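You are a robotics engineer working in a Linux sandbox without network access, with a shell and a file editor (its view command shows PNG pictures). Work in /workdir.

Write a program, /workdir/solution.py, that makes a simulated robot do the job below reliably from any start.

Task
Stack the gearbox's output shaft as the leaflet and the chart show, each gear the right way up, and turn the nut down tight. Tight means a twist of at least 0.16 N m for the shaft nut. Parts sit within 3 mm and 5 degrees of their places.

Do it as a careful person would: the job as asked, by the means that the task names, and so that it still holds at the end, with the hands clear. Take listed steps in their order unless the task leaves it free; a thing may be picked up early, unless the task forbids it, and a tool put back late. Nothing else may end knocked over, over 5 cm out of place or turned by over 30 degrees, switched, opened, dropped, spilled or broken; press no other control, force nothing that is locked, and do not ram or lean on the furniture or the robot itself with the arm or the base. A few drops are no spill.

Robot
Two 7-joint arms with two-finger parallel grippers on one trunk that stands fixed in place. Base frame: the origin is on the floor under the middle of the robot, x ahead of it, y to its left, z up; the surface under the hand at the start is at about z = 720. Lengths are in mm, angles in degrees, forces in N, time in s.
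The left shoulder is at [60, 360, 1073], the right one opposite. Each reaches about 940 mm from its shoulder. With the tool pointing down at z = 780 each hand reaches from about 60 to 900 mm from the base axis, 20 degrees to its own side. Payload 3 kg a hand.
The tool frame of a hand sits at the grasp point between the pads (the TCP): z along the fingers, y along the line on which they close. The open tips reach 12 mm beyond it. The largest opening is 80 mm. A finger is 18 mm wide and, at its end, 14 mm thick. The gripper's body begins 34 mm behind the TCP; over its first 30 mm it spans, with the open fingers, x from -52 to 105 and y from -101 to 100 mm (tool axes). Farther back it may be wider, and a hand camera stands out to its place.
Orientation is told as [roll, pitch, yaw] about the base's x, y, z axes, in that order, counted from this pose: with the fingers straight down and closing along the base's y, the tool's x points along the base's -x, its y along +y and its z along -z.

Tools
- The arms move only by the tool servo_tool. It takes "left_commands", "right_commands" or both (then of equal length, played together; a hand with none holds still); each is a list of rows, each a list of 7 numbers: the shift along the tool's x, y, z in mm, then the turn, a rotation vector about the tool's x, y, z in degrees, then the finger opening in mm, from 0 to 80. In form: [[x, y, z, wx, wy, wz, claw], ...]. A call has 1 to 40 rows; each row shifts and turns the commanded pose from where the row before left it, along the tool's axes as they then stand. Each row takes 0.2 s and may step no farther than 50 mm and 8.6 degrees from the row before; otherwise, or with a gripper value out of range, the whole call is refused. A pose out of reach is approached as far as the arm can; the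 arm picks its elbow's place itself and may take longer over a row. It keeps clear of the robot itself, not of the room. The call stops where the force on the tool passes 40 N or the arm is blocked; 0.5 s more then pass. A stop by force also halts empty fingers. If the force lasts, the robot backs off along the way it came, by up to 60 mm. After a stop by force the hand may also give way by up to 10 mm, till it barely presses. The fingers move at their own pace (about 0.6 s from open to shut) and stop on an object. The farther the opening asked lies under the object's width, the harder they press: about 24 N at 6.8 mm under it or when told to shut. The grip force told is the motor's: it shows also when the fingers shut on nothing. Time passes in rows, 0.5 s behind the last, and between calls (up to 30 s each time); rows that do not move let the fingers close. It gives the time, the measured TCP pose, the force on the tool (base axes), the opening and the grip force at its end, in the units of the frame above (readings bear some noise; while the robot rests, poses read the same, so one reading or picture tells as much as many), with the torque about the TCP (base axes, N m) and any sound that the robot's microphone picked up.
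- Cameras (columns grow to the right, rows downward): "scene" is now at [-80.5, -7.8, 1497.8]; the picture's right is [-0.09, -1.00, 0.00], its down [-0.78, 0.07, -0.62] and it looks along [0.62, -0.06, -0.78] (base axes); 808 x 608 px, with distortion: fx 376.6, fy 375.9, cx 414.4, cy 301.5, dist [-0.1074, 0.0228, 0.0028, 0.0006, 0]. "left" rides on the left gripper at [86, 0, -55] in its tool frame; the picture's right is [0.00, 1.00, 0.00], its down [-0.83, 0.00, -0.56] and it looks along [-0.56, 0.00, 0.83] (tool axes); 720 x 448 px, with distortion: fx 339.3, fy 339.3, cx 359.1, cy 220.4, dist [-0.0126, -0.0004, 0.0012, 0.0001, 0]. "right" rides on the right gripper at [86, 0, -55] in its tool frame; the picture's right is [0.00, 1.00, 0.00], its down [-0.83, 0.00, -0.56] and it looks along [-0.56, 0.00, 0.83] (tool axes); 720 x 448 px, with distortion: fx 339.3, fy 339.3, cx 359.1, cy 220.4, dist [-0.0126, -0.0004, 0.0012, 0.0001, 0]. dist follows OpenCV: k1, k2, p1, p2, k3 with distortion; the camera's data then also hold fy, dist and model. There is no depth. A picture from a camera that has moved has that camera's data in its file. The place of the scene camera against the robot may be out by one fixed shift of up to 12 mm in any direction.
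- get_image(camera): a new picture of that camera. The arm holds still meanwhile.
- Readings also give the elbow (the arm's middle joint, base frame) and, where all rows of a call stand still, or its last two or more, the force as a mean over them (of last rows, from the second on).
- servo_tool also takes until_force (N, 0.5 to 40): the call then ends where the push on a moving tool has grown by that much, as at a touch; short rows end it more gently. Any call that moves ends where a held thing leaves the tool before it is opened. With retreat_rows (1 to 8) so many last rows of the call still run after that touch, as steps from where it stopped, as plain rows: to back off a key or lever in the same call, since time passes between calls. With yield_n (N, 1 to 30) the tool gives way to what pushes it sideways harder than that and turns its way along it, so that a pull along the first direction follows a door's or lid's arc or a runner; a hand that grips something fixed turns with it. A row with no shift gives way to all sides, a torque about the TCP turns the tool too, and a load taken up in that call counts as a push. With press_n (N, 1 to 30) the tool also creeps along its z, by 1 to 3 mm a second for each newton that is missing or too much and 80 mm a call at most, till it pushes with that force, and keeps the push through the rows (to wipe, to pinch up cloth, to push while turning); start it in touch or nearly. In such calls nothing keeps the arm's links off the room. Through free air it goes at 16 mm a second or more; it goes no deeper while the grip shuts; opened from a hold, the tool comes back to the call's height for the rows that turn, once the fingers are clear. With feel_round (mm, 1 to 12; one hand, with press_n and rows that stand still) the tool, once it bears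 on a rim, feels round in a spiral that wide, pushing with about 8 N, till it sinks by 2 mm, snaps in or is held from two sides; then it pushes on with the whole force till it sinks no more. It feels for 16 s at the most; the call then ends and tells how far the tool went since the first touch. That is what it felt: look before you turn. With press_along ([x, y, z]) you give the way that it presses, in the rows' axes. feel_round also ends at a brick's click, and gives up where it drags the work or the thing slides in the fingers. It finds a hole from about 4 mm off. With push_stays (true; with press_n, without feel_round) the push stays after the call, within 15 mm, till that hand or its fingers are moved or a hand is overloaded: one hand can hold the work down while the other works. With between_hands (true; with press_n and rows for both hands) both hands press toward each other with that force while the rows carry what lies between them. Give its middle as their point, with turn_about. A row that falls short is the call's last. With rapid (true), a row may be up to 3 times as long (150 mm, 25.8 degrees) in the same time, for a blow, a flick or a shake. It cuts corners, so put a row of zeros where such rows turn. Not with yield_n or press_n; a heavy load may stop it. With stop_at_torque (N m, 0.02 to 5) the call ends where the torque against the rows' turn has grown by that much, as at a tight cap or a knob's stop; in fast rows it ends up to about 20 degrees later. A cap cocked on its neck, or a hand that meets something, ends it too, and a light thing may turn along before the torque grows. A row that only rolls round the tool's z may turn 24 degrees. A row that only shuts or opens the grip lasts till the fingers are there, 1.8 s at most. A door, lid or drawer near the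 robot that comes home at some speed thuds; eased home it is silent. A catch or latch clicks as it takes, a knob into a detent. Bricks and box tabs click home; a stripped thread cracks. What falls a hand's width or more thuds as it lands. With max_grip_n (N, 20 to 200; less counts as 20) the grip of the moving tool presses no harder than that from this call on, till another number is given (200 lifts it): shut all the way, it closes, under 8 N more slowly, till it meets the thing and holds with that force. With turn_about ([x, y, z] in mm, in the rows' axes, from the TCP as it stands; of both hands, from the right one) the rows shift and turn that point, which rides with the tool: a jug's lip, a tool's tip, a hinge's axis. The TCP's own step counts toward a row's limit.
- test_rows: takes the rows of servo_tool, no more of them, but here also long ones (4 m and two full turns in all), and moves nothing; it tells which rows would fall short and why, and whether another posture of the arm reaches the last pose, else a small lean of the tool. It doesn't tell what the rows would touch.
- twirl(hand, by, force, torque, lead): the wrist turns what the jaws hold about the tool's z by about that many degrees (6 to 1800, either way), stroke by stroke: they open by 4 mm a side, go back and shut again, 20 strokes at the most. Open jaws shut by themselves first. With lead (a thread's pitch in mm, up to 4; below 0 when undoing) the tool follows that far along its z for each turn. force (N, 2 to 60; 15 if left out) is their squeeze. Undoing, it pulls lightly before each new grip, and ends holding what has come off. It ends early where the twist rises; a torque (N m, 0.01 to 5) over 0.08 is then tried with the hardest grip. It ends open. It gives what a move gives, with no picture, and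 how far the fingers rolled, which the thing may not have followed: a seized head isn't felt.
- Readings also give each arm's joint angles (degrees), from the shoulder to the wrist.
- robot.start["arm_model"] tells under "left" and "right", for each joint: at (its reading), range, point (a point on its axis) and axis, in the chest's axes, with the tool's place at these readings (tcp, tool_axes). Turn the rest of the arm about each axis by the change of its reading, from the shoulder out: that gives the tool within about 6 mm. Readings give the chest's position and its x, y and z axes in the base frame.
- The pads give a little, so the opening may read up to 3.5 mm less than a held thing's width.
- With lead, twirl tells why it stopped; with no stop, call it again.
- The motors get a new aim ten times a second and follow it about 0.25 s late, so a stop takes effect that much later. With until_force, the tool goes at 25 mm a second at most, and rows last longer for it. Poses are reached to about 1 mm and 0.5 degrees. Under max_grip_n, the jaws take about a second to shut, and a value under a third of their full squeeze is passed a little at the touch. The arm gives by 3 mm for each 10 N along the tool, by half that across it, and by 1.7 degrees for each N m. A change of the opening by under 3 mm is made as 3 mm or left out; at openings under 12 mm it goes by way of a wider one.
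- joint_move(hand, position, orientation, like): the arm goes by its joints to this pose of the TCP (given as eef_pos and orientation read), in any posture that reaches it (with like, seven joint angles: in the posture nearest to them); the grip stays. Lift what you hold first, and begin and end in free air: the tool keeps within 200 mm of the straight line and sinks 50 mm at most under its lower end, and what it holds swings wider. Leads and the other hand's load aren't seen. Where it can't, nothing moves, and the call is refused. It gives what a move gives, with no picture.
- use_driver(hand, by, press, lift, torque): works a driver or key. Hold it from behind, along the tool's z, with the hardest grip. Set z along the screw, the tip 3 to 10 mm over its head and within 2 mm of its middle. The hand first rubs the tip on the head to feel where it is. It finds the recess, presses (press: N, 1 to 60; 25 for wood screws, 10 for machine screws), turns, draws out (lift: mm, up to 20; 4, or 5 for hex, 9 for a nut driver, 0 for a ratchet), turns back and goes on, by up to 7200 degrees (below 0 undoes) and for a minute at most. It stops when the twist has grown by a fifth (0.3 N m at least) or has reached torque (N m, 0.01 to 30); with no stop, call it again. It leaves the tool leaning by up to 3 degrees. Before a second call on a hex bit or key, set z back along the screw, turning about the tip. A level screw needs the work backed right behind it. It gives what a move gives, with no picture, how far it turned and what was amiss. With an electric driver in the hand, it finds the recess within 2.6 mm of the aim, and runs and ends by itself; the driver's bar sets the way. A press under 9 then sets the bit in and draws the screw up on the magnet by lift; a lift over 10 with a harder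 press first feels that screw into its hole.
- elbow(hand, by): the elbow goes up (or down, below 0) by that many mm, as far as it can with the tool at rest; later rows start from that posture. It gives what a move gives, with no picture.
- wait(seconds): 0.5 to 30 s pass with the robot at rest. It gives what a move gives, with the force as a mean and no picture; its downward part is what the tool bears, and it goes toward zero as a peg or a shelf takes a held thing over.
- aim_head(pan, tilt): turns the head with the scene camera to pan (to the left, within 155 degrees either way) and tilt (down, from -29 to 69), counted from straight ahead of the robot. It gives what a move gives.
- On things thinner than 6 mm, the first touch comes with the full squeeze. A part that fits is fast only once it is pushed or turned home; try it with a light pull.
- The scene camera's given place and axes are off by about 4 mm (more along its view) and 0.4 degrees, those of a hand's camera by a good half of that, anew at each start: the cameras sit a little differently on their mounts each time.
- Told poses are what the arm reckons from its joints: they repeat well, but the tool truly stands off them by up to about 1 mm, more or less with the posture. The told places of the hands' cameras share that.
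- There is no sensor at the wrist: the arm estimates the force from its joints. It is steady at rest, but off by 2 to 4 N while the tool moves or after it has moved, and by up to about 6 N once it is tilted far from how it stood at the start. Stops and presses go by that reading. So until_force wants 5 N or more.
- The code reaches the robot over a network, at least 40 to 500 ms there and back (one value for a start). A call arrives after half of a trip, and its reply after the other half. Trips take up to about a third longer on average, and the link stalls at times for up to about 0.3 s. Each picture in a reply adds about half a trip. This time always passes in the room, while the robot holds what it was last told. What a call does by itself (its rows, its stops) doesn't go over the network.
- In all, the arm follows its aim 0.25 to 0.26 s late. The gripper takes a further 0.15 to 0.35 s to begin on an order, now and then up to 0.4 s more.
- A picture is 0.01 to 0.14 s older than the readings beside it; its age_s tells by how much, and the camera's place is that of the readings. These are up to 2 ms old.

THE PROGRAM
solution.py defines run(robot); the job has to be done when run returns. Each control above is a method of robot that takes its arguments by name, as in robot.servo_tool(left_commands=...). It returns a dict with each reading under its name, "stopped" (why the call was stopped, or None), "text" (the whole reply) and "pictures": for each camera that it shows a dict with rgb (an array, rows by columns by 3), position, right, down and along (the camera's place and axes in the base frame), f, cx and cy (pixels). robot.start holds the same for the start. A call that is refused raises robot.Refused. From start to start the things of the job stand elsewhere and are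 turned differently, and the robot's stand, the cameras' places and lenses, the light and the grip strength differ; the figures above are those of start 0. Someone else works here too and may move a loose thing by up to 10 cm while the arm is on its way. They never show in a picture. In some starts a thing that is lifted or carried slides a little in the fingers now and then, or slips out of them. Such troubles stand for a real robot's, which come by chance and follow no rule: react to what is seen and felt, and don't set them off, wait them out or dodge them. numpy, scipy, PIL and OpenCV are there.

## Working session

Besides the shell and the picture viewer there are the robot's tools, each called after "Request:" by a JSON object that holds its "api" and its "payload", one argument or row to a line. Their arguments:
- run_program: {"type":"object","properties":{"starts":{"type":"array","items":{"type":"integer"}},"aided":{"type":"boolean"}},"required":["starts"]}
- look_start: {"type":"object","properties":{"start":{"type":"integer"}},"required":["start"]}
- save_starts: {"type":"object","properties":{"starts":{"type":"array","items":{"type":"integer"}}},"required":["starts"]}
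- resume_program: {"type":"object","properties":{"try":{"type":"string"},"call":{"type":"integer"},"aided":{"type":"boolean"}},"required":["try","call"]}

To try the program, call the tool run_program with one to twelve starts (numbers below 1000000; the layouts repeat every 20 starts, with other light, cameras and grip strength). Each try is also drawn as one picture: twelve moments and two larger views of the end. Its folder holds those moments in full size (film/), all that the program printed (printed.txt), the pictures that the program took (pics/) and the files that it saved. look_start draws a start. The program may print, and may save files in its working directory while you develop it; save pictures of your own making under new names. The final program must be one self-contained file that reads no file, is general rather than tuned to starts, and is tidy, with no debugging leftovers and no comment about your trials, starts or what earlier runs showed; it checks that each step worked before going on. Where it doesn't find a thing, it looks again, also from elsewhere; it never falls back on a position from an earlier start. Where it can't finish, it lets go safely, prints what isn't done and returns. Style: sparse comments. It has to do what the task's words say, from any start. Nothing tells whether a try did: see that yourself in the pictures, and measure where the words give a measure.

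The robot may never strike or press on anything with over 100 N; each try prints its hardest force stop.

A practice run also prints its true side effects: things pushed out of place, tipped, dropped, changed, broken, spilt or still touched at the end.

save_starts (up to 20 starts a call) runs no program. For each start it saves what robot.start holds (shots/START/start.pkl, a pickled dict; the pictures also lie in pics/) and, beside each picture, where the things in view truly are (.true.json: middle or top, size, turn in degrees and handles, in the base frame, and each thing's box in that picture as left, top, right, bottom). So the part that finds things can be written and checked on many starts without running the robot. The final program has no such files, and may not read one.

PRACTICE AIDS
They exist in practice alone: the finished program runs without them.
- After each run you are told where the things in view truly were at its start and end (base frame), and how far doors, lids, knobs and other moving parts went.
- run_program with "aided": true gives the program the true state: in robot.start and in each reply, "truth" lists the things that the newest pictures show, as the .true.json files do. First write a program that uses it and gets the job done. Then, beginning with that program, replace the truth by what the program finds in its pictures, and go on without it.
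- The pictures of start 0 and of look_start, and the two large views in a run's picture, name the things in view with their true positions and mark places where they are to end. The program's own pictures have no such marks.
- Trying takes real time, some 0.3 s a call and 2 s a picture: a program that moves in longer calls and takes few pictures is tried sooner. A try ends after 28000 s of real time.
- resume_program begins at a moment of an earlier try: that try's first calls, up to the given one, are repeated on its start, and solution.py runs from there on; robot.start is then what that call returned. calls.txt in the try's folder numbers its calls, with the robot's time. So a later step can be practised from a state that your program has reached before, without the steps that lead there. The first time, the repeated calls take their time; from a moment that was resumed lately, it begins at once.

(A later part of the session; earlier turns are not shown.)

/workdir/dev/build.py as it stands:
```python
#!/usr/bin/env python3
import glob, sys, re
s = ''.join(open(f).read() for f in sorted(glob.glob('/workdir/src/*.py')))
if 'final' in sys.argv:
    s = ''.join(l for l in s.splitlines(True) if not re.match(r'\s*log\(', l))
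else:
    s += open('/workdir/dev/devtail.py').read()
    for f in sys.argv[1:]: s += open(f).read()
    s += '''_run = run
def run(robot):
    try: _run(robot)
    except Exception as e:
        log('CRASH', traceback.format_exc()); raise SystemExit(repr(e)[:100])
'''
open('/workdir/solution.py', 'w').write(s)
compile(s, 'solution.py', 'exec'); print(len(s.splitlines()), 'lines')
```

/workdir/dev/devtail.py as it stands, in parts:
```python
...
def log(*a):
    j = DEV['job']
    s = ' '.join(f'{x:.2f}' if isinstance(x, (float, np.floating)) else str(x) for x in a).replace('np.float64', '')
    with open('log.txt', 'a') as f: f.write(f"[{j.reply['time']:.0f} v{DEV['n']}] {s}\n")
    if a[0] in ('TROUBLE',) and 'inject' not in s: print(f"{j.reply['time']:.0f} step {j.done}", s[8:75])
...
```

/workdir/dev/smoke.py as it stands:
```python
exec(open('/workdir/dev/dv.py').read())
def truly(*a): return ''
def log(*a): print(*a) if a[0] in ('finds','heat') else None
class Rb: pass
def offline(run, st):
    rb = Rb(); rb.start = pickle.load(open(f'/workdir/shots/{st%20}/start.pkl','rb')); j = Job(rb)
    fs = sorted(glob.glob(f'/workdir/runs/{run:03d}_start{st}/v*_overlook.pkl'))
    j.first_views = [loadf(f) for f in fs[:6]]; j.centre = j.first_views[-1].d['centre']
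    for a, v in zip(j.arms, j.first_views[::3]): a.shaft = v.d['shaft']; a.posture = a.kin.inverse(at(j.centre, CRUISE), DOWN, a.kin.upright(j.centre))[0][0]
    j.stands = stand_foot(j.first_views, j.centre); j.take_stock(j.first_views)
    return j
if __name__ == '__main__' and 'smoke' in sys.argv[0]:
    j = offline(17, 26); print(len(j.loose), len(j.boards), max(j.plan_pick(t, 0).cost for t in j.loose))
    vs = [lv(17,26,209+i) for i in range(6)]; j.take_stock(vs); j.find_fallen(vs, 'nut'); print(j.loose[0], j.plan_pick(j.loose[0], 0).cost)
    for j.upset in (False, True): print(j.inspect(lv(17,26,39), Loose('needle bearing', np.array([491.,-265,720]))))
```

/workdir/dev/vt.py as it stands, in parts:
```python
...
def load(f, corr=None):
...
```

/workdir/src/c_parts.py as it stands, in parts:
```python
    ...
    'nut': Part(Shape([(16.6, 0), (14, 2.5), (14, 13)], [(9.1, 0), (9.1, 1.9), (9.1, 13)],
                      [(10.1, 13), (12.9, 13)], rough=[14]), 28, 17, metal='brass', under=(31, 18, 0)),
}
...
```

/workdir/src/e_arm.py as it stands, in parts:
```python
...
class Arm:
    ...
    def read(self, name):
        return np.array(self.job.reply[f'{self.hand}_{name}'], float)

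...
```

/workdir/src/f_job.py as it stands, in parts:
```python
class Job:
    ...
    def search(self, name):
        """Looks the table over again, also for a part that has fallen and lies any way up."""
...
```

```bash
cd /workdir && sed -i "s/under=(31, 18, 0)/under=(29.5, 18, 0)/" src/c_parts.py && python3 dev/build.py && OMP_NUM_THREADS=1 timeout 550 python3 dev/smoke.py 2>&1 | tail -5
```

```text
1471 lines
finds 0 0.10495025019534605 0.01856384818707669 [ 734. -294.  737.] 14
finds 3 0.10276902659599545 0.26369967556063945 [561. 322. 766.] 176
Loose(name='large bearing', foot=array([410.78, 160.58, 720.  ]), axis=array([0., 0., 1.]), ribs=None, flats=0.0) -0.4014546235043261
Loose(name='needle bearing', foot=array([ 491.68, -264.85,  720.  ]), axis=array([0., 0., 1.]), ribs=None, flats=0.0)
Loose(name='needle bearing', foot=array([ 491.68, -264.85,  720.  ]), axis=array([0., 0., 1.]), ribs=None, flats=0.0)
```

Request:
{"api": "run_program", "payload": {
  "starts": [60,61,63,64,65,66,68,69,71,72,73,74],
  "aided": true
}}

```text
start 60: the program ran to its end; ended at 1074 s after 525 calls; force stops 1, the hardest at 40 N; side effects: none; picture: runs/021_start60/film.png
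truly, at the start (base frame, mm): large ball bearing middle [391.0, 72.0, 728.0], turned -147.0 degrees; thrust washer middle [691.0, -267.0, 735.0], turned -72.0 degrees; needle bearing middle [446.0, -93.0, 734.0], turned 102.0 degrees; first gear middle [536.0, -305.0, 734.0], turned -171.0 degrees; brass synchro ring middle [697.0, 224.0, 737.0], turned -80.0 degrees; synchro hub middle [605.0, 115.0, 728.0], turned 155.0 degrees; shift sleeve middle [542.0, -439.0, 730.0], turned 165.0 degrees; brass synchro ring middle [681.0, 317.0, 737.0], turned -80.0 degrees; needle bearing middle [572.0, -88.0, 734.0], turned -71.0 degrees; second gear middle [507.0, 319.0, 734.0], turned -106.0 degrees; thrust washer middle [666.0, 406.0, 735.0], turned -80.0 degrees; third gear middle [496.0, 150.0, 731.0], turned -14.0 degrees; spacer ring middle [702.0, -361.0, 726.0], turned 92.0 degrees; fourth gear middle [645.0, -78.0, 730.0], turned -106.0 degrees; small ball bearing middle [373.0, -357.0, 727.0], turned 100.0 degrees; nut washer middle [664.0, -186.0, 734.0], turned -72.0 degrees
truly, at the end (base frame, mm): large ball bearing middle [545.0, 0.0, 756.0], turned -47.0 degrees; first gear middle [545.0, -1.0, 782.0], turned -178.0 degrees; shift sleeve middle [545.0, 0.0, 804.0], turned 165.0 degrees; second gear middle [544.0, 0.0, 827.0], turned -104.0 degrees; thrust washer middle [545.0, 0.0, 844.0], turned 7.0 degrees; third gear middle [545.0, 0.0, 856.0], turned 0.0 degrees; spacer ring middle [545.0, 0.0, 873.0], turned 122.0 degrees; fourth gear middle [545.0, 0.0, 889.0], turned -106.0 degrees; small ball bearing middle [545.0, 0.0, 906.0], turned 99.0 degrees; nut washer middle [545.0, 0.0, 914.0], turned -1.0 degrees; shaft nut middle [545.0, 0.0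, 922.0], turned -90.0 degrees
78 step 0 the fingers met something beside the large bearing
598 step 10 stopped in row 3 (left hand): the held thing left the tool; the com

start 61: the program ran to its end; ended at 1021 s after 506 calls; force stops 0; side effects: none; picture: runs/021_start61/film.png
truly, at the start (base frame, mm): large ball bearing middle [385.0, 104.0, 728.0], turned 55.0 degrees; thrust washer middle [541.0, -54.0, 735.0], turned -83.0 degrees; needle bearing middle [427.0, 227.0, 734.0], turned -134.0 degrees; first gear middle [489.0, -167.0, 734.0], turned -82.0 degrees; brass synchro ring middle [612.0, 359.0, 737.0], turned -90.0 degrees; synchro hub middle [401.0, 620.0, 728.0], turned -159.0 degrees; shift sleeve middle [455.0, -293.0, 730.0], turned -15.0 degrees; brass synchro ring middle [613.0, 454.0, 737.0], turned -90.0 degrees; needle bearing middle [532.0, 465.0, 734.0], turned -155.0 degrees; second gear middle [323.0, 401.0, 734.0], turned 58.0 degrees; thrust washer middle [614.0, 544.0, 735.0], turned -90.0 degrees; third gear middle [438.0, 367.0, 731.0], turned 34.0 degrees; spacer ring middle [335.0, -275.0, 726.0], turned -175.0 degrees; fourth gear middle [429.0, -49.0, 730.0], turned -13.0 degrees; small ball bearing middle [332.0, 11.0, 727.0], turned -91.0 degrees; nut washer middle [531.0, 31.0, 734.0], turned -83.0 degrees
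truly, at the end (base frame, mm): large ball bearing middle [495.0, 150.0, 756.0], turned 56.0 degrees; first gear middle [495.0, 150.0, 782.0], turned -80.0 degrees; shift sleeve middle [495.0, 150.0, 804.0], turned -10.0 degrees; second gear middle [494.0, 150.0, 827.0], turned 166.0 degrees; thrust washer middle [495.0, 149.0, 844.0], turned -39.0 degrees; third gear middle [495.0, 150.0, 856.0], turned 34.0 degrees; fourth gear middle [495.0, 150.0, 889.0], turned -13.0 degrees; small ball bearing middle [495.0, 150.0, 906.0], turned -91.0 degrees; nut washer middle [495.0, 150.0, 914.0], turned 172.0 degrees; shaft nut middle [495.0, 150.0, 924.0], turned -150.0 degrees; ribbed board middle [613.0, 452.0, 726.0], turned -90.0 degrees
518 step 9 stopped in row 1 (left hand): the held thing left the tool; the com

start 63: the program ran to its end; ended at 917 s after 500 calls; force stops 0; side effects: none; picture: runs/021_start63/film.png
truly, at the start (base frame, mm): large ball bearing middle [509.0, 303.0, 728.0], turned 50.0 degrees; thrust washer middle [681.0, -334.0, 735.0], turned -106.0 degrees; needle bearing middle [385.0, -37.0, 734.0], turned 164.0 degrees; first gear middle [536.0, -328.0, 734.0], turned -84.0 degrees; brass synchro ring middle [663.0, 177.0, 737.0], turned -102.0 degrees; synchro hub middle [635.0, -92.0, 728.0], turned 92.0 degrees; shift sleeve middle [480.0, -497.0, 730.0], turned -83.0 degrees; brass synchro ring middle [683.0, 269.0, 737.0], turned -102.0 degrees; needle bearing middle [586.0, 84.0, 734.0], turned 129.0 degrees; second gear middle [469.0, 184.0, 734.0], turned 114.0 degrees; thrust washer middle [702.0, 357.0, 735.0], turned -102.0 degrees; third gear middle [469.0, 60.0, 731.0], turned 135.0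 degrees; spacer ring middle [555.0, -142.0, 726.0], turned 51.0 degrees; fourth gear middle [461.0, -175.0, 730.0], turned 87.0 degrees; small ball bearing middle [368.0, -376.0, 727.0], turned -62.0 degrees; nut washer middle [705.0, -253.0, 734.0], turned -106.0 degrees
truly, at the end (base frame, mm): large ball bearing middle [545.0, -50.0, 756.0], turned 52.0 degrees; first gear middle [546.0, -51.0, 782.0], turned 7.0 degrees; brass synchro ring middle [545.0, -51.0, 793.0], turned -180.0 degrees; shift sleeve middle [545.0, -50.0, 804.0], turned -80.0 degrees; brass synchro ring middle [546.0, -50.0, 816.0], turned -151.0 degrees; second gear middle [545.0, -51.0, 827.0], turned 114.0 degrees; thrust washer middle [545.0, -50.0, 844.0], turned -144.0 degrees; third gear middle [545.0, -50.0, 856.0], turned 148.0 degrees; fourth gear middle [545.0, -50.0, 889.0], turned 86.0 degrees; small ball bearing middle [545.0, -50.0, 906.0], turned -62.0 degrees; nut washer middle [545.0, -50.0, 914.0], turned -90.0 degrees; shaft nut middle [545.0, -50.0, 922.0], turned 91.0 degrees
232 step 3 the first gear is not where it was

start 64: the program ran to its end; ended at 829 s after 473 calls; force stops 0; side effects: none; picture: runs/021_start64/film.png
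truly, at the start (base frame, mm): large ball bearing middle [503.0, 458.0, 728.0], turned -110.0 degrees; thrust washer middle [733.0, -279.0, 735.0], turned -93.0 degrees; needle bearing middle [468.0, -33.0, 734.0], turned -136.0 degrees; first gear middle [600.0, -260.0, 734.0], turned -103.0 degrees; brass synchro ring middle [615.0, 254.0, 737.0], turned -100.0 degrees; synchro hub middle [701.0, 3.0, 728.0], turned 0.0 degrees; shift sleeve middle [667.0, -410.0, 730.0], turned -150.0 degrees; brass synchro ring middle [632.0, 348.0, 737.0], turned -100.0 degrees; needle bearing middle [450.0, 65.0, 734.0], turned 135.0 degrees; second gear middle [475.0, 254.0, 734.0], turned 94.0 degrees; thrust washer middle [648.0, 436.0, 735.0], turned -100.0 degrees; third gear middle [565.0, 136.0, 731.0], turned 167.0 degrees; spacer ring middle [526.0, -448.0, 726.0], turned 64.0 degrees; fourth gear middle [551.0, -98.0, 730.0], turned -10.0 degrees; small ball bearing middle [480.0, -185.0, 727.0], turned 172.0 degrees; nut washer middle [737.0, -194.0, 734.0], turned -93.0 degrees
truly, at the end (base frame, mm): large ball bearing middle [595.0, 0.0, 756.0], turned -115.0 degrees; first gear middle [595.0, 0.0, 782.0], turned -108.0 degrees; shift sleeve middle [595.0, 0.0, 804.0], turned -149.0 degrees; second gear middle [595.0, 0.0, 827.0], turned 93.0 degrees; third gear middle [595.0, 0.0, 856.0], turned -164.0 degrees; fourth gear middle [595.0, 0.0, 889.0], turned -85.0 degrees; small ball bearing middle [595.0, 0.0, 906.0], turned 171.0 degrees; nut washer middle [595.0, 0.0, 914.0], turned -92.0 degrees; shaft nut middle [595.0, 0.0, 922.0], turned -146.0 degrees; ribbed board middle [632.0, 346.0, 726.0], turned -100.0 degrees

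start 65: the program ran to its end; ended at 941 s after 499 calls; force stops 0; side effects: none; picture: runs/021_start65/film.png
truly, at the start (base frame, mm): large ball bearing middle [472.0, 432.0, 728.0], turned -121.0 degrees; thrust washer middle [599.0, -309.0, 735.0], turned -87.0 degrees; needle bearing middle [307.0, -123.0, 734.0], turned -123.0 degrees; first gear middle [407.0, -306.0, 734.0], turned -172.0 degrees; brass synchro ring middle [559.0, 72.0, 737.0], turned -91.0 degrees; synchro hub middle [274.0, 129.0, 728.0], turned -100.0 degrees; shift sleeve middle [486.0, -437.0, 730.0], turned 130.0 degrees; brass synchro ring middle [561.0, 167.0, 737.0], turned -91.0 degrees; needle bearing middle [308.0, 269.0, 734.0], turned -159.0 degrees; second gear middle [391.0, 200.0, 734.0], turned -11.0 degrees; thrust washer middle [562.0, 257.0, 735.0], turned -91.0 degrees; third gear middle [373.0, 59.0, 731.0], turned -144.0 degrees; spacer ring middle [502.0, -172.0, 726.0], turned -45.0 degrees; fourth gear middle [392.0, -157.0, 730.0], turned 67.0 degrees; small ball bearing middle [292.0, -395.0, 727.0], turned 102.0 degrees; nut washer middle [594.0, -224.0, 734.0], turned -87.0 degrees
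truly, at the end (base frame, mm): large ball bearing middle [445.0, -50.0, 756.0], turned -15.0 degrees; first gear middle [445.0, -50.0, 782.0], turned -175.0 degrees; shift sleeve middle [445.0, -50.0, 804.0], turned 130.0 degrees; second gear middle [445.0, -50.0, 827.0], turned -11.0 degrees; thrust washer middle [445.0, -50.0, 844.0], turned -39.0 degrees; third gear middle [445.0, -50.0, 856.0], turned -129.0 degrees; spacer ring middle [445.0, -50.0, 873.0], turned -32.0 degrees; fourth gear middle [445.0, -50.0, 889.0], turned -9.0 degrees; small ball bearing middle [445.0, -50.0, 906.0], turned 101.0 degrees; nut washer middle [446.0, -50.0, 914.0], turned -91.0 degrees; shaft nut middle [445.0, -50.0, 922.0], turned -148.0 degrees
65 step 0 the fingers met something beside the large bearing

start 66: the program ran to its end; ended at 790 s after 430 calls; force stops 0; side effects: none; picture: runs/021_start66/film.png
truly, at the start (base frame, mm): large ball bearing middle [514.0, 434.0, 728.0], turned 53.0 degrees; thrust washer middle [675.0, -282.0, 735.0], turned -97.0 degrees; needle bearing middle [491.0, -265.0, 734.0], turned -113.0 degrees; first gear middle [453.0, -131.0, 734.0], turned 32.0 degrees; brass synchro ring middle [660.0, 215.0, 737.0], turned -102.0 degrees; synchro hub middle [432.0, -6.0, 728.0], turned -137.0 degrees; shift sleeve middle [516.0, -357.0, 730.0], turned -72.0 degrees; brass synchro ring middle [679.0, 308.0, 737.0], turned -102.0 degrees; needle bearing middle [395.0, 437.0, 734.0], turned -119.0 degrees; second gear middle [416.0, 283.0, 734.0], turned -41.0 degrees; thrust washer middle [697.0, 397.0, 735.0], turned -102.0 degrees; third gear middle [449.0, 139.0, 731.0], turned 146.0 degrees; spacer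 ring middle [589.0, -224.0, 726.0], turned -82.0 degrees; fourth gear middle [687.0, -55.0, 730.0], turned 96.0 degrees; small ball bearing middle [403.0, -403.0, 727.0], turned 85.0 degrees; nut washer middle [685.0, -198.0, 734.0], turned -97.0 degrees
truly, at the end (base frame, mm): large ball bearing middle [545.0, 50.0, 756.0], turned 57.0 degrees; first gear middle [545.0, 50.0, 782.0], turned 30.0 degrees; shift sleeve middle [545.0, 50.0, 804.0], turned -73.0 degrees; second gear middle [546.0, 50.0, 827.0], turned -42.0 degrees; third gear middle [545.0, 50.0, 856.0], turned 146.0 degrees; spacer ring middle [545.0, 50.0, 873.0], turned -82.0 degrees; fourth gear middle [545.0, 50.0, 889.0], turned 96.0 degrees; small ball bearing middle [545.0, 50.0, 906.0], turned 84.0 degrees; nut washer middle [545.0, 50.0, 914.0], turned 178.0 degrees; shaft nut middle [545.0, 50.0, 922.0], turned -24.0 degrees

start 68: the program ran to its end; ended at 925 s after 497 calls; force stops 0; side effects: none; picture: runs/021_start68/film.png
truly, at the start (base frame, mm): large ball bearing middle [604.0, 347.0, 728.0], turned 15.0 degrees; thrust washer middle [727.0, -296.0, 735.0], turned -91.0 degrees; needle bearing middle [611.0, -180.0, 734.0], turned -159.0 degrees; first gear middle [607.0, -330.0, 734.0], turned 139.0 degrees; brass synchro ring middle [727.0, 132.0, 737.0], turned -94.0 degrees; synchro hub middle [468.0, 44.0, 728.0], turned 1.0 degrees; shift sleeve middle [552.0, -522.0, 730.0], turned -31.0 degrees; brass synchro ring middle [734.0, 227.0, 737.0], turned -94.0 degrees; needle bearing middle [538.0, 440.0, 734.0], turned 58.0 degrees; second gear middle [499.0, 329.0, 734.0], turned 158.0 degrees; thrust washer middle [739.0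, 316.0, 735.0], turned -94.0 degrees; third gear middle [519.0, 138.0, 731.0], turned -105.0 degrees; spacer ring middle [739.0, -54.0, 726.0], turned -103.0 degrees; fourth gear middle [484.0, -219.0, 730.0], turned 113.0 degrees; small ball bearing middle [469.0, -374.0, 727.0], turned -153.0 degrees; nut washer middle [729.0, -211.0, 734.0], turned -91.0 degrees
truly, at the end (base frame, mm): large ball bearing middle [595.0, 0.0, 756.0], turned 18.0 degrees; first gear middle [595.0, 0.0, 782.0], turned 138.0 degrees; shift sleeve middle [595.0, 0.0, 804.0], turned -32.0 degrees; second gear middle [594.0, 0.0, 827.0], turned 158.0 degrees; third gear middle [595.0, 0.0, 856.0], turned -91.0 degrees; fourth gear middle [595.0, 0.0, 889.0], turned -165.0 degrees; small ball bearing middle [595.0, 0.0, 906.0], turned -153.0 degrees; nut washer middle [595.0, 0.0, 914.0], turned 179.0 degrees; shaft nut middle [595.0, 0.0, 922.0], turned -86.0 degrees
538 step 13 stopped in row 5 (right hand): the held thing left the tool; the co

start 69: the program ran to its end; ended at 879 s after 455 calls; force stops 0; side effects: none; picture: runs/021_start69/film.png
truly, at the start (base frame, mm): large ball bearing middle [624.0, 212.0, 728.0], turned 99.0 degrees; thrust washer middle [740.0, -300.0, 735.0], turned -93.0 degrees; needle bearing middle [723.0, 63.0, 734.0], turned 96.0 degrees; first gear middle [528.0, -246.0, 734.0], turned -180.0 degrees; brass synchro ring middle [718.0, 165.0, 737.0], turned -98.0 degrees; synchro hub middle [504.0, 70.0, 728.0], turned 166.0 degrees; shift sleeve middle [601.0, -415.0, 730.0], turned 116.0 degrees; brass synchro ring middle [731.0, 260.0, 737.0], turned -98.0 degrees; needle bearing middle [441.0, 176.0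, 734.0], turned -40.0 degrees; second gear middle [510.0, 301.0, 734.0], turned 117.0 degrees; thrust washer middle [744.0, 349.0, 735.0], turned -98.0 degrees; third gear middle [596.0, 104.0, 731.0], turned 109.0 degrees; spacer ring middle [438.0, -140.0, 726.0], turned -67.0 degrees; fourth gear middle [741.0, -90.0, 730.0], turned 69.0 degrees; small ball bearing middle [548.0, -128.0, 727.0], turned -171.0 degrees; nut washer middle [745.0, -215.0, 734.0], turned -93.0 degrees
truly, at the end (base frame, mm): large ball bearing middle [595.0, 0.0, 756.0], turned 95.0 degrees; first gear middle [596.0, 0.0, 782.0], turned -178.0 degrees; shift sleeve middle [595.0, 0.0, 804.0], turned 116.0 degrees; second gear middle [595.0, 0.0, 827.0], turned 115.0 degrees; thrust washer middle [596.0, 0.0, 844.0], turned -93.0 degrees; third gear middle [595.0, 0.0, 856.0], turned 169.0 degrees; fourth gear middle [595.0, 0.0, 889.0], turned 68.0 degrees; small ball bearing middle [595.0, 0.0, 906.0], turned 129.0 degrees; nut washer middle [595.0, 0.0, 914.0], turned 180.0 degrees; shaft nut middle [595.0, 0.0, 922.0], turned -152.0 degrees

start 71: the program ran to its end; ended at 841 s after 447 calls; force stops 0; side effects: none; picture: runs/021_start71/film.png
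truly, at the start (base frame, mm): large ball bearing middle [510.0, 549.0, 728.0], turned -148.0 degrees; thrust washer middle [615.0, -135.0, 735.0], turned -90.0 degrees; needle bearing middle [602.0, 37.0, 734.0], turned -151.0 degrees; first gear middle [469.0, -66.0, 734.0], turned -79.0 degrees; brass synchro ring middle [631.0, 305.0, 737.0], turned -91.0 degrees; synchro hub middle [627.0, 212.0, 728.0], turned -74.0 degrees; shift sleeve middle [610.0, -244.0, 730.0], turned 46.0 degrees; brass synchro ring middle [632.0, 400.0, 737.0], turned -91.0 degrees; needle bearing middle [369.0, 389.0, 734.0], turned -58.0 degrees; second gear middle [397.0, 268.0, 734.0], turned 89.0 degrees; thrust washer middle [633.0, 490.0, 735.0], turned -91.0 degrees; third gear middle [513.0, 301.0, 731.0], turned -113.0 degrees; spacer ring middle [338.0, -29.0, 726.0], turned -97.0 degrees; fourth gear middle [410.0, 69.0, 730.0], turned -172.0 degrees; small ball bearing middle [396.0, 180.0, 727.0], turned 113.0 degrees; nut washer middle [615.0, -50.0, 734.0], turned -90.0 degrees
truly, at the end (base frame, mm): first gear middle [495.0, 149.0, 782.0], turned -83.0 degrees; shift sleeve middle [495.0, 150.0, 804.0], turned 1.0 degrees; second gear middle [496.0, 150.0, 827.0], turned 92.0 degrees; third gear middle [495.0, 150.0, 856.0], turned -143.0 degrees; fourth gear middle [495.0, 150.0, 889.0], turned 143.0 degrees; small ball bearing middle [495.0, 150.0, 906.0], turned 83.0 degrees; nut washer middle [495.0, 150.0, 914.0], turned 180.0 degrees; shaft nut middle [495.0, 150.0, 924.0], turned -91.0 degrees; ribbed board middle [632.0, 398.0, 726.0], turned -91.0 degrees

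start 72: the program ran to its end; ended at 826 s after 462 calls; force stops 0; side effects: none; picture: runs/021_start72/film.png
truly, at the start (base frame, mm): large ball bearing middle [595.0, 401.0, 728.0], turned 135.0 degrees; thrust washer middle [669.0, -345.0, 735.0], turned -95.0 degrees; needle bearing middle [481.0, -47.0, 734.0], turned 104.0 degrees; first gear middle [497.0, -234.0, 734.0], turned -94.0 degrees; brass synchro ring middle [735.0, 164.0, 737.0], turned -87.0 degrees; synchro hub middle [474.0, -121.0, 728.0], turned 101.0 degrees; shift sleeve middle [560.0, -512.0, 730.0], turned -37.0 degrees; brass synchro ring middle [730.0, 259.0, 737.0], turned -87.0 degrees; needle bearing middle [464.0, 326.0, 734.0], turned -80.0 degrees; second gear middle [558.0, 231.0, 734.0], turned -164.0 degrees; thrust washer middle [725.0, 349.0, 735.0], turned -87.0 degrees; third gear middle [549.0, 109.0, 731.0], turned 136.0 degrees; spacer ring middle [632.0, -171.0, 726.0], turned -147.0 degrees; fourth gear middle [684.0, -90.0, 730.0], turned 124.0 degrees; small ball bearing middle [582.0, -404.0, 727.0], turned 177.0 degrees; nut washer middle [676.0, -260.0, 734.0], turned -95.0 degrees
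truly, at the end (base frame, mm): large ball bearing middle [595.0, -50.0, 756.0], turned 138.0 degrees; first gear middle [595.0, -51.0, 782.0], turned -93.0 degrees; brass synchro ring middle [596.0, -51.0, 793.0], turned -42.0 degrees; shift sleeve middle [595.0, -50.0, 804.0], turned -36.0 degrees; brass synchro ring middle [596.0, -50.0, 816.0], turned -29.0 degrees; second gear middle [595.0, -50.0, 827.0], turned -164.0 degrees; thrust washer middle [595.0, -50.0, 844.0], turned -171.0 degrees; third gear middle [595.0, -50.0, 856.0], turned 136.0 degrees; spacer ring middle [595.0, -50.0, 873.0], turned 93.0 degrees; fourth gear middle [595.0, -50.0, 889.0], turned 109.0 degrees; small ball bearing middle [595.0, -50.0, 906.0], turned 177.0 degrees; nut washer middle [594.0, -50.0, 914.0], turned 179.0 degrees; shaft nut middle [595.0, -50.0, 922.0], turned -31.0 degrees

start 73: the program ran to its end; ended at 1350 s after 630 calls; force stops 0; side effects: none; picture: runs/021_start73/film.png
truly, at the start (base frame, mm): large ball bearing middle [687.0, 76.0, 728.0], turned 5.0 degrees; thrust washer middle [666.0, -96.0, 735.0], turned -88.0 degrees; needle bearing middle [759.0, 235.0, 734.0], turned 2.0 degrees; first gear middle [562.0, -186.0, 734.0], turned 6.0 degrees; brass synchro ring middle [658.0, 322.0, 737.0], turned -124.0 degrees; synchro hub middle [451.0, 267.0, 728.0], turned 2.0 degrees; shift sleeve middle [429.0, 26.0, 730.0], turned 70.0 degrees; brass synchro ring middle [711.0, 401.0, 737.0], turned -124.0 degrees; needle bearing middle [567.0, 421.0, 734.0], turned -170.0 degrees; second gear middle [474.0, 360.0, 734.0], turned 174.0 degrees; thrust washer middle [761.0, 475.0, 735.0], turned -124.0 degrees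; third gear middle [532.0, 257.0, 731.0], turned 4.0 degrees; spacer ring middle [454.0, 126.0, 726.0], turned -128.0 degrees; fourth gear middle [530.0, -36.0, 730.0], turned -63.0 degrees; small ball bearing middle [441.0, -161.0, 727.0], turned 146.0 degrees; nut washer middle [663.0, -11.0, 734.0], turned -88.0 degrees
truly, at the end (base frame, mm): large ball bearing middle [595.0, 100.0, 756.0], turned 106.0 degrees; first gear middle [596.0, 100.0, 782.0], turned 12.0 degrees; shift sleeve middle [595.0, 100.0, 804.0], turned 73.0 degrees; brass synchro ring middle [595.0, 100.0, 816.0], turned 1.0 degrees; second gear middle [596.0, 100.0, 827.0], turned -138.0 degrees; thrust washer middle [595.0, 100.0, 844.0], turned -102.0 degrees; third gear middle [595.0, 100.0, 856.0], turned 4.0 degrees; spacer ring middle [595.0, 100.0, 873.0], turned -129.0 degrees; fourth gear middle [595.0, 100.0, 889.0], turned -94.0 degrees; small ball bearing middle [595.0, 100.0, 906.0], turned 150.0 degrees; nut washer middle [595.0, 99.0, 914.0], turned 160.0 degrees; shaft nut middle [595.0, 100.0, 922.0], turned 34.0 degrees
98 step 0 stopped in row 7 (left hand): the held thing left the tool; the com
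521 step 7 stopped in row 5 (left hand): the held thing left the tool; the com
637 step 9 stopped in row 3 (left hand): the held thing left the tool; the com
691 step 9 stopped in row 3 (left hand): the held thing left the tool; the com
734 step 9 the second gear is not where it was
824 step 10 stopped in row 4 (left hand): the held thing left the tool; the com

start 74: the program ran to its end; ended at 794 s after 484 calls; force stops 0; side effects: none; picture: runs/021_start74/film.png
truly, at the start (base frame, mm): large ball bearing middle [484.0, 303.0, 728.0], turned 48.0 degrees; thrust washer middle [567.0, -259.0, 735.0], turned -97.0 degrees; needle bearing middle [402.0, 128.0, 734.0], turned 55.0 degrees; first gear middle [413.0, -162.0, 734.0], turned 4.0 degrees; brass synchro ring middle [606.0, 239.0, 737.0], turned -89.0 degrees; synchro hub middle [406.0, -2.0, 728.0], turned -161.0 degrees; shift sleeve middle [592.0, -396.0, 730.0], turned -18.0 degrees; brass synchro ring middle [604.0, 334.0, 737.0], turned -89.0 degrees; needle bearing middle [513.0, 419.0, 734.0], turned 179.0 degrees; second gear middle [359.0, 252.0, 734.0], turned -70.0 degrees; thrust washer middle [603.0, 424.0, 735.0], turned -89.0 degrees; third gear middle [593.0, 122.0, 731.0], turned -144.0 degrees; spacer ring middle [330.0, -213.0, 726.0], turned 165.0 degrees; fourth gear middle [531.0, -59.0, 730.0], turned -174.0 degrees; small ball bearing middle [387.0, -344.0, 727.0], turned 128.0 degrees; nut washer middle [577.0, -174.0, 734.0], turned -97.0 degrees
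truly, at the end (base frame, mm): first gear middle [494.0, 50.0, 782.0], turned 2.0 degrees; shift sleeve middle [495.0, 50.0, 804.0], turned -22.0 degrees; second gear middle [495.0, 51.0, 827.0], turned -71.0 degrees; thrust washer middle [495.0, 50.0, 844.0], turned -141.0 degrees; third gear middle [495.0, 50.0, 856.0], turned -39.0 degrees; spacer ring middle [495.0, 50.0, 873.0], turned 164.0 degrees; fourth gear middle [495.0, 50.0, 889.0], turned 66.0 degrees; small ball bearing middle [495.0, 50.0, 906.0], turned 128.0 degrees; nut washer middle [495.0, 50.0, 914.0], turned 177.0 degrees; shaft nut middle [495.0, 50.0, 924.0], turned 90.0 degrees; ribbed board middle [604.0, 332.0, 726.0], turned -89.0 degrees
```

```bash
cd /workdir && dev/lg 021 60 | awk -F'[][ ]' '$2>50 && $2<150' | cut -c1-220; echo; dev/lg 021 65 | awk -F'[][ ]' '$2>50 && $2<110' | cut -c1-220; grep -h "40 N\|passe" runs/021_start60/log.txt | head
```

```text
[75 v19] look [(large bearing, (15.8)), (spacer, (2.2))] [-1.56 1.25 0.]
[78 v19] stop stopped in row 3 (left hand): the force on the tool passed its limit at 40 [-154.77 72.96 28.4] [-2. 2.7 -0.2]
[78 v19] TROUBLE the fingers met something beside the large bearing
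[105 v25] stock 17 17 [15.3 13.7 11.9 22.9 10.5 18.4 12.2 10.5 11.9 14.4 13.7 12.5 6.7 13.3 13.9 9.2 5.]
[105 v25] plan large bearing [-150.7 2.34] left 0.87 [0. 0. -105.] [47. 32. 0. 135. 0. 13. -58.]
[129 v26] pose 551.44 [394.57 2.8 728.] [0. 0. 1.] False [(true, [394.0, 3.0, 728.0], 0)]
[129 v26] look [(large bearing, (16.7)), (spacer, (3.1))] [0.22 0.93 0.]
[136 v26] grip 61.2 26.7 [-1.8 1.5 2.9] [0.06 -0.26 13.9] [46. 32. 0. 136. -1. 13. -57.]
[144 v27] hold [0.41 -0.11 -0.53] [0.24 0.01] [0.59 0.58 0.42 0.16 0.18]
[149 v27] lowered False [0.03 0.43 140.85] [-1.1 1.5 -1.]
[149 v28] hold [0. 0. 0.] [0.24 0.01] [0.58]

[62 v19] look [(large bearing, (11.1)), (spacer, (1.6))] [-0.29 -0.9 0.]
[65 v19] stop stopped in row 4 (left hand): the force on the tool changed by as much as w [26.47 481.68 28.2] [-0.3 -0.6 1.7]
[65 v19] TROUBLE the fingers met something beside the large bearing
[86 v25] stock 17 17 [13.4 12.6 10.6 22.7 9.2 10.8 12.3 9.2 10.6 11.4 12.6 10.4 6.6 10.1 14.2 9.3 5.7]
[86 v25] plan large bearing [-8.01 426.44] left 0.49 [0. 0. -105.] [-2. 25. -0. 155. -0. 0. -107.]
[105 v26] pose 566.83 [436.22 377.03 728.] [0. 0. 1.] False [(true, [436.0, 377.0, 728.0], 0)]
[105 v26] look [(large bearing, (17.5)), (spacer, (2.9))] [-0.91 0.64 0.]
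[78 v19] stop stopped in row 3 (left hand): the force on the tool passed its limit at 40  [-154.77   72.96   28.4 ] [-2.   2.7 -0.2]
```

```bash
cd /workdir && for s in 60 61 71 74 66; do echo $s; W=200 dev/lg 021 $s 'twirl' ; done; ls runs/021_start60 | grep -v pkl; cat runs/021_start61/printed.txt | head
```

```text
60
[886 v101] twirl None 600.00 4 [0.43 -0.14 192.67] [0.3 0.2 -60.1] 7.65
[931 v103] twirl None 600.00 4 [0.23 -0.04 190.07] [0.6 0.5 -60.4] 5.21
[975 v105] twirl None 600.00 4 [0.23 0.56 186.87] [0.3 0. -60.5] 2.86
[1019 v107] twirl None 600.00 4 [0.03 0.36 184.57] [0.5 -0.1 -60.3] -0.01
[1049 v109] twirl the twist at the wrist rose to the torque asked for 155.00 3 [0.63 0.86 184.27] [0.2 0.4 77.8] 0.07
[1069 v111] twirl the twist at the wrist rose to the torque asked for 42.00 2 [1.43 0.36 184.67] [0. -0.2 -0.2] 0.40
61
[861 v94] twirl None 600.00 4 [-0.27 0.02 192.86] [-0.1 0.7 -60.3] 7.56
[908 v96] twirl None 600.00 4 [-0.67 1.12 189.66] [0.1 0.4 -60.3] 4.97
[955 v98] twirl None 600.00 4 [-0.17 0.22 187.56] [-0.3 0.4 -60.2] 2.51
[997 v100] twirl the twist at the wrist rose to the torque asked for 340.00 4 [-0.27 0.42 185.56] [0.2 -0.5 66.6] 1.85
[1015 v102] twirl the twist at the wrist rose to the torque asked for 2.00 2 [0.43 0.22 186.96] [0.1 0.1 -6.5] 1.26
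71
[685 v84] twirl None 600.00 4 [0.1 0.34 193.06] [0. -0.2 -60.4] 7.88
[731 v86] twirl None 600.00 4 [0.1 0.44 190.66] [-0.1 0.5 -60.7] 5.72
[777 v88] twirl None 600.00 4 [-0.1 0.64 188.46] [0.1 0.4 -60.4] 3.06
[818 v90] twirl the twist at the wrist rose to the torque asked for 340.00 4 [-0.2 -0.26 187.06] [-0.7 0.1 66.1] 1.98
[835 v92] twirl the twist at the wrist rose to the torque asked for 2.00 2 [-0.8 0.24 186.36] [0.1 0. -5.5] 1.87
74
[649 v85] twirl None 600.00 4 [0.33 0.02 192.67] [0.4 -0.7 -60.6] 7.89
[692 v87] twirl None 600.00 4 [0.13 0.32 190.47] [0.2 -0.5 -60.1] 5.45
[736 v89] twirl None 600.00 4 [-0.07 0.82 187.57] [0.1 0.1 -60.8] 2.81
[774 v91] twirl the twist at the wrist rose to the torque asked for 346.00 4 [0.33 0.22 186.07] [-0.4 0.3 65.6] 2.04
[790 v93] twirl the twist at the wrist rose to the torque asked for 2.00 2 [0.23 0.42 187.07] [0.1 -0.1 -5.6] 1.77
66
[598 v82] twirl None 600.00 5 [-0.34 0.49 193.24] [-0.5 -0.1 -60.4] 7.81
[644 v84] twirl None 600.00 5 [0.06 0.09 191.34] [0. -0.5 -60.8] 5.17
[690 v86] twirl None 600.00 5 [0.26 -0.01 186.44] [-0.4 0.3 -60.6] 2.40
[736 v88] twirl None 600.00 5 [-0.34 0.49 184.74] [0. 0.1 -60.4] -0.12
[766 v90] twirl the twist at the wrist rose to the torque asked for 120.00 4 [-0.14 0.49 184.84] [-0.3 0.1 80.9] -0.19
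[785 v92] twirl the twist at the wrist rose to the torque asked for 42.00 2 [0.26 0.49 184.74] [-0.5 -0.2 6.5] -0.32
calls.txt
film
film.png
log.txt
pics
printed.txt
solution.py
518 step 9 stopped in row 1 (left hand): the held thing left the tool; the com
```

```bash
cd /workdir && grep -n "twirl" dev/*.py | cut -c1-190 | head -12; ls runs | tr '\n' ' '; echo; for s in 63 64 65 68 69 72 73; do W=110 dev/lg 021 $s 'twirl the' ; done; tail -12 runs/021_start61/calls.txt | cut -c1-150
```

```text
dev/e7.py:40:                g.last = robot.twirl(hand=h, by=360 if i < 2 else 900, lead=1.5, torque=0.25); g.show(h); print(extra(g.last), g.last['stopped'], [t for t in g.last['truth'] if 
dev/e7.py:41:                g.pic(h, f'twirl{i}')
dev/x1.py:14:        rep = robot.twirl(hand='right', by=120, lead=1.5, torque=t); show(t)
002_start0 003_start0 004_start0 005_start0 006_start0 007_start0 008_start0 009_start1 009_start10 009_start12 009_start13 009_start17 009_start18 009_start19 009_start3 009_start5 009_start7 010_start0 010_start13 010_start3 010_start5 011_start0 011_start13 011_start3 011_start5 012_start5 013_start5 014_start0 015_start0 016_start20 016_start21 016_start22 016_start24 017_start26 017_start28 017_start29 017_start31 018_start34 018_start35 018_start36 018_start43 019_start34 019_start35 019_start36 019_start43 020_start27 020_start30 020_start42 020_start55 021_start60 021_start61 021_start63 021_start64 021_start65 021_start66 021_start68 021_start69 021_start71 021_start72 021_start73 021_start74 
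[896 v101] twirl the twist at the wrist rose to the torque asked for 134.00 3 [-0.06 -0.02 184.85] [-0.3 0. 77
[913 v103] twirl the twist at the wrist rose to the torque asked for 2.00 2 [0.54 -0.02 185.05] [0.1 0. -7.8] 
[809 v95] twirl the twist at the wrist rose to the torque asked for 134.00 3 [0.29 0.32 184.91] [0.2 0.3 77.] 
[825 v97] twirl the twist at the wrist rose to the torque asked for 2.00 2 [-0.41 0.52 185.01] [0.1 0. -6.6] 0
[921 v103] twirl the twist at the wrist rose to the torque asked for 140.00 3 [-0.23 -0.72 184.71] [0.2 -0.2 7
[937 v105] twirl the twist at the wrist rose to the torque asked for 1.00 2 [0.47 -0.22 184.81] [0.1 0.1 -7.8]
[904 v100] twirl the twist at the wrist rose to the torque asked for 134.00 3 [0.07 -0.01 184.07] [-0.1 0.3 77
[921 v102] twirl the twist at the wrist rose to the torque asked for 2.00 2 [-0.83 0.19 185.07] [0. -0.3 -4.5]
[856 v93] twirl the twist at the wrist rose to the torque asked for 134.00 3 [0.49 0.54 184.49] [-0.2 -0.2 75.
[874 v95] twirl the twist at the wrist rose to the torque asked for 2.00 2 [0.19 0.14 184.59] [-0.1 0.3 -8.1] 
[806 v93] twirl the twist at the wrist rose to the torque asked for 133.00 3 [-0.34 0.03 184.87] [0.4 -0.1 75.
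[822 v95] twirl the twist at the wrist rose to the torque asked for 1.00 2 [-0.34 0.13 184.97] [0. -0.3 -11.9]
[1323 v138] twirl the twist at the wrist rose to the torque asked for 134.00 3 [-0.23 0.2 184.5] [0. -0.1 78.5
[1344 v140] twirl the twist at the wrist rose to the torque asked for 42.00 2 [-0.03 0.5 185.5] [-0.2 0.1 3.6]
495 958.5 s servo_tool
496 959.5 s servo_tool
497 996.8 s twirl
498 997.1 s get_image
499 997.7 s get_image
500 1000.7 s servo_tool
501 1001.8 s servo_tool
502 1014.6 s twirl
503 1015.0 s get_image
504 1015.6 s get_image
505 1017.1 s servo_tool
506 1020.5 s joint_move
```

```bash
cd /workdir && cat dev/x1.py; for r in 012_start5 013_start5; do echo $r; head -c 1500 runs/$r/printed.txt; done
```

```text
def run(robot):
    rep = robot.start
    def show(tag):
        print(tag, rep['time'], rep['stopped'], rep['right_eef_pos'], rep['right_orientation'], rep['right_force'], rep['right_moment'], rep['right_opening'], rep.get('fingers rolled'), rep.get('strokes'), [l for l in rep['text'].split('\n') if 'sound' in l or 'heard' in l])
    show('start')
    def pose(): return np.array(rep['right_eef_pos']), attitude(*rep['right_orientation'][::-1])
    p0 = pose()[0] + [0.23, 0.6, 0]
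    def goto(p, R, claw, n=None, **o):
        q, Q = pose(); spin = np.degrees(Rot.from_matrix(Q.T @ R).as_rotvec()); n = n or int(np.linalg.norm(spin) / 8) + 1
        return robot.servo_tool(right_commands=[[*((Q @ turn(spin * i / n)).T @ (p - q) / n).tolist(), *(spin / n).tolist(), claw] for i in range(n)], **o)
    for t in (0.35, 0.45, 0.6, 0.8, 1.1, 1.5):
        rep = goto(at(p0, 748 + 185), attitude(0), 40)
        rep = robot.twirl(hand='right', by=120, lead=1.5, torque=t); show(t)
012_start5
start 784.5 the twist at the wrist rose to the torque asked for [445.0, -50.6, 933.7] [1.7, -1.5, 61.0] [-1.5, 1.9, 0.0] [-0.12, -0.1, -0.18] 41.7 675.0 6 []
['stopped', 'text', 'time', 'left_eef_pos', 'left_orientation', 'left_force', 'left_mean force', 'left_moment', 'left_opening', 'left_grasp_force', 'left_joint angles', 'left_elbow', 'right_eef_pos', 'right_orientation', 'right_force', 'right_mean force', 'right_moment', 'right_opening', 'right_grasp_force', 'right_joint angles', 'right_elbow', 'chest position', 'chest axes', 'head pan, tilt', 'fingers rolled', 'strokes', 'arm_model']
goto 786.9 None [445.3, -49.7, 933.5] [0.1, -0.1, -0.1] [-1.7, 2.7, 0.2] [-0.22, -0.18, -0.11] 41.7 None None []
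twirl 799.9 the twist at the wrist rose to the torque asked for [445.1, -49.8, 933.3] [0.0, 0.3, -1.0] [-0.4, 0.2, 0.4] [0.06, -0.11, -0.16] 41.7 1.0 2 []
goto 800.9 None [445.2, -49.8, 933.3] [0.0, -0.3, 0.4] [-0.6, 1.6, -0.3] [-0.03, -0.07, -0.12] 41.7 None None []
twirl 813.6 the twist at the wrist rose to the torque asked for [445.1, -49.8, 933.3] [0.0, -0.3, -0.2] [1.9, 2.8, 1.9] [-0.14, 0.29, -0.07] 41.7 1.0 2 []
goto 814.7 None [445.1, -49.8, 933.3] [0.0, -0.3, -0.2] [2.2, 3.0, 1.8] [-0.17, 0.32, -0.08] 41.7 None None []
twirl 827.7 the twist at the wrist rose to the torque asked for [445.0, -49.8, 933.3] [0.0, 0.2, -0.9] [-0.5, 1.9, 1.5] [-0.06, -0.01, -0.12] 41.7 1.0 2 []
goto 828.7 None [445.1, -49.8, 933.2] [0.0, 0.2, 0.1] [-1.9, 1.9, 1.8] [-0.04, -0.15, -0.13] 41.7 No013_start5
start 784.5 the twist at the wrist rose to the torque asked for [445.0, -50.6, 933.7] [1.7, -1.5, 61.0] [-1.5, 1.9, 0.0] [-0.12, -0.1, -0.18] 41.7 675.0 6 []
0.35 799.6 the twist at the wrist rose to the torque asked for [445.2, -49.8, 933.3] [0.0, 0.2, -1.4] [-1.4, 2.0, 0.1] [-0.17, -0.18, -0.14] 41.7 1.0 2 []
0.45 837.5 None [445.6, -49.8, 933.3] [0.0, 0.2, -5.0] [-1.4, 0.0, -0.2] [-0.06, -0.07, -0.15] 41.3 120.0 5 []
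0.6 858.1 None [444.8, -49.8, 933.2] [0.0, 0.0, 0.0] [0.7, 2.5, 0.0] [-0.17, 0.06, -0.09] 41.7 120.0 2 []
0.8 878.6 None [445.1, -49.6, 932.9] [0.0, -0.2, 0.1] [0.0, 0.9, 0.1] [0.1, 0.11, -0.14] 41.7 120.0 2 []
1.1 898.2 None [445.6, -49.6, 932.8] [0.0, 0.0, 0.3] [-3.4, 0.9, -1.1] [-0.13, -0.3, -0.01] 41.6 120.0 2 []
1.5 916.6 None [444.7, -49.7, 932.9] [0.0, -0.2, 0.0] [0.1, 1.5, 0.8] [-0.11, 0.08, -0.17] 41.6 120.0 2 []
```

```bash
cd /workdir && cat > dev/nut.py <<'E'
import pickle, glob, sys, re
for d in sorted(glob.glob('/workdir/runs/0[12]*')):
    fs = sorted(glob.glob(d + '/v*_16_*.pkl'))
    fs = [f for f in fs if 'nut_height' in f or 'measure_hold' in f]
    if not any('nut_height' in f for f in fs): continue
    L = open(d + '/log.txt').read().splitlines()
    low = [l for l in L if 'lowered' in l][-1]
    grip = [l for l in L if '] grip' in l][-1]
    out = []
    for f in fs:
        v = pickle.load(open(f, 'rb'))
        t = [t for t in (v.get('seen') or []) + (v.get('truth') or []) if t['name'] == 'shaft nut']
        if t:
            o = (int(t[0]['centre'][2]) - 900, int(t[0].get('turn', t[0].get('yaw', 0))))
            if not out or out[-1] != o: out.append(o)
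    rolled = [re.search(r'(\d+)\.\d\d (\d) \[', l).group(1) for l in L if 'twirl' in l and re.search(r'(\d+)\.\d\d (\d) \[', l)]
    print(d[-11:], re.sub(' +', ' ', low[low.index('lowered') + 8:]), grip.split()[3:5], out, rolled[-2:])
E
python3 dev/nut.py | sed "s/'//g"
```

```text
016_start20 stopped in row 7 (right hand): the force on the tool changed by as much as was asked; the commanded pose now lies on the rows line, as far along as the tool got [ -0.4 -0.03 179.16] [ 0.2 -0.2 0.7] [26.5, 36.8] [] [140, 2]
016_start21 None [ 0.19 0.03 178.61] [ 0.1 -0.8 4.6] [26.5, 25.8] [] [138, 1]
016_start22 None [ -0.13 -0.21 178.55] [ 0.5 -1.3 3. ] [26.1, 37.8] [] [134, 2]
016_start24 None [ 0.12 0.03 178.29] [-3.2 -1.2 3.9] [26.3, 35.0] [] [134, 2]
020_start42 True [ 0.4 -0.16 178.1 ] [1.1 0.2 1.8] [26.3, 33.9] [] [134, 2]
020_start55 True [ -0.66 0.47 178.7 ] [-1.2 0.6 0.5] [26.4, 23.6] [] [345, 1]
021_start60 False [ -0.09 -0.06 178.66] [-3.2 1.7 3.2] [26.5, 27.4] [] [155, 42]
021_start61 False [ -0.06 -0.35 178.19] [ 0.5 -1.9 4. ] [26.3, 30.4] [] [340, 2]
021_start63 True [ 0.14 -0.03 178.44] [1. 1.2 1.1] [26.5, 39.1] [] [134, 2]
021_start64 False [ 0.12 -0.2 178.97] [-0.5 -0.9 3.4] [26.6, 27.3] [] [134, 2]
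021_start65 False [ -0.45 -0.15 178.82] [-0.1 -2.3 4.2] [26.4, 31.0] [] [140, 1]
021_start66 True [ 0.41 -0.34 178.48] [-0.2 1.2 0.3] [26.4, 30.5] [] [120, 42]
021_start68 True [ 0.35 0.05 178.33] [1.2 0.5 2.4] [26.6, 23.2] [] [134, 2]
021_start69 True [ 0.07 0.24 178.75] [-1.8 -1.5 0.9] [26.1, 42.0] [] [134, 2]
021_start71 True [ 0.06 -0.03 178.78] [-0.3 -1.6 1.8] [26.2, 38.2] [] [340, 2]
021_start72 True [ 0.02 0.05 178.35] [-0.4 2.5 0. ] [26.5, 25.7] [] [133, 1]
021_start73 True [ -0.17 0.27 178.62] [ 0.2 -3.3 -0.7] [26.5, 30.1] [] [134, 42]
021_start74 True [ -0.25 -0.16 179.3 ] [ 1.4 -0.4 1.6] [26.4, 23.8] [] [346, 2]
```

```bash
cd /workdir && python3 - <<'E'
import pickle,glob
for f in sorted(glob.glob('runs/021_start61/v*_16_*.pkl'))[-13:]:
    v=pickle.load(open(f,'rb')); print(f[-24:], v['hand'], [t for t in (v['seen'] or [])+(v['truth'] or []) if 'shaft' in t['name']][:2])
print(v['shaft'])
E
sed -n '470,486p' runs/021_start61/calls.txt | tr '\n' ';'; dev/lg 021 61 | tail -9 | head -4;  dev/lg 011 5 twirl
```

```text
start61/v092_16_look.pkl right []
v093_16_measure_hold.pkl right []
1/v094_16_nut_height.pkl right []
1/v095_16_nut_height.pkl right []
1/v096_16_nut_height.pkl right []
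1/v097_16_nut_height.pkl right []
1/v098_16_nut_height.pkl right []
1/v099_16_nut_height.pkl right []
1/v100_16_nut_height.pkl right []
1/v101_16_nut_height.pkl right []
1/v102_16_nut_height.pkl right []
1/v103_16_nut_height.pkl right []
[495.06638135 150.28381274 748.23565188]
470 803.2 s servo_tool;471 805.8 s servo_tool;472 809.1 s joint_move;473 810.2 s servo_tool;474 810.5 s get_image;475 812.0 s servo_tool;476 813.0 s servo_tool;477 814.1 s servo_tool;478 815.1 s servo_tool;479 816.2 s servo_tool;480 817.3 s servo_tool;481 819.8 s servo_tool;482 861.0 s twirl;483 861.4 s get_image;484 862.0 s get_image;485 864.7 s servo_tool;486 865.8 s servo_tool;[795 v92] look [(nut, (7.8)), (large bearing, (0.0))] [1.18 -1.42 0.]
[802 v92] grip 26.3 30.4 [1.7 0.2 0.9] [-0.21 0.22 16.9] [2. 23. -16. 164. -44. -9. 33.]
[810 v93] hold [0.07 -0.85 0.18] [0.02 0.31] [0.42 0.42 0.42 0.27 0.28]
[820 v93] lowered False [-0.06 -0.35 178.19] [0.5 -1.9 4.]
[669 v85] twirl [chest axes: [[1.0, 0.0, 0.0], [0.0, 1.0, 0.0], [0.0, 0.0, 1.0]], head pan, tilt: [-3.6, 55.5], fingers rolled: 720.0, strokes: 5] [0.67 -0. 192.97] [1.2 0.7 -0.4] [0.4 -0.8 -0.3] [(nut washer, [-0.0, -0.0], 164.5,
[723 v86] twirl [chest axes: [[1.0, 0.0, 0.0], [0.0, 1.0, 0.0], [0.0, 0.0, 1.0]], head pan, tilt: [-3.6, 55.5], fingers rolled: 720.0, strokes: 5] [1.67 -0.2 189.67] [2. 0.6 -0.5] [-0.6 0.8 0.4] [(nut washer, [-0.0, -0.0], 164.5, 
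[784 v87] twirl [head pan, tilt: [-3.6, 55.5], fingers rolled: 675.0, strokes: 6, stopped: the twist at the wrist rose to the torque asked for] [-0.23 -0.6 185.47] [1.7 -1.5 61.] [-1.5 1.9 0.] [(nut washer, [-0.0, -0.0], 164.5, 0)
```

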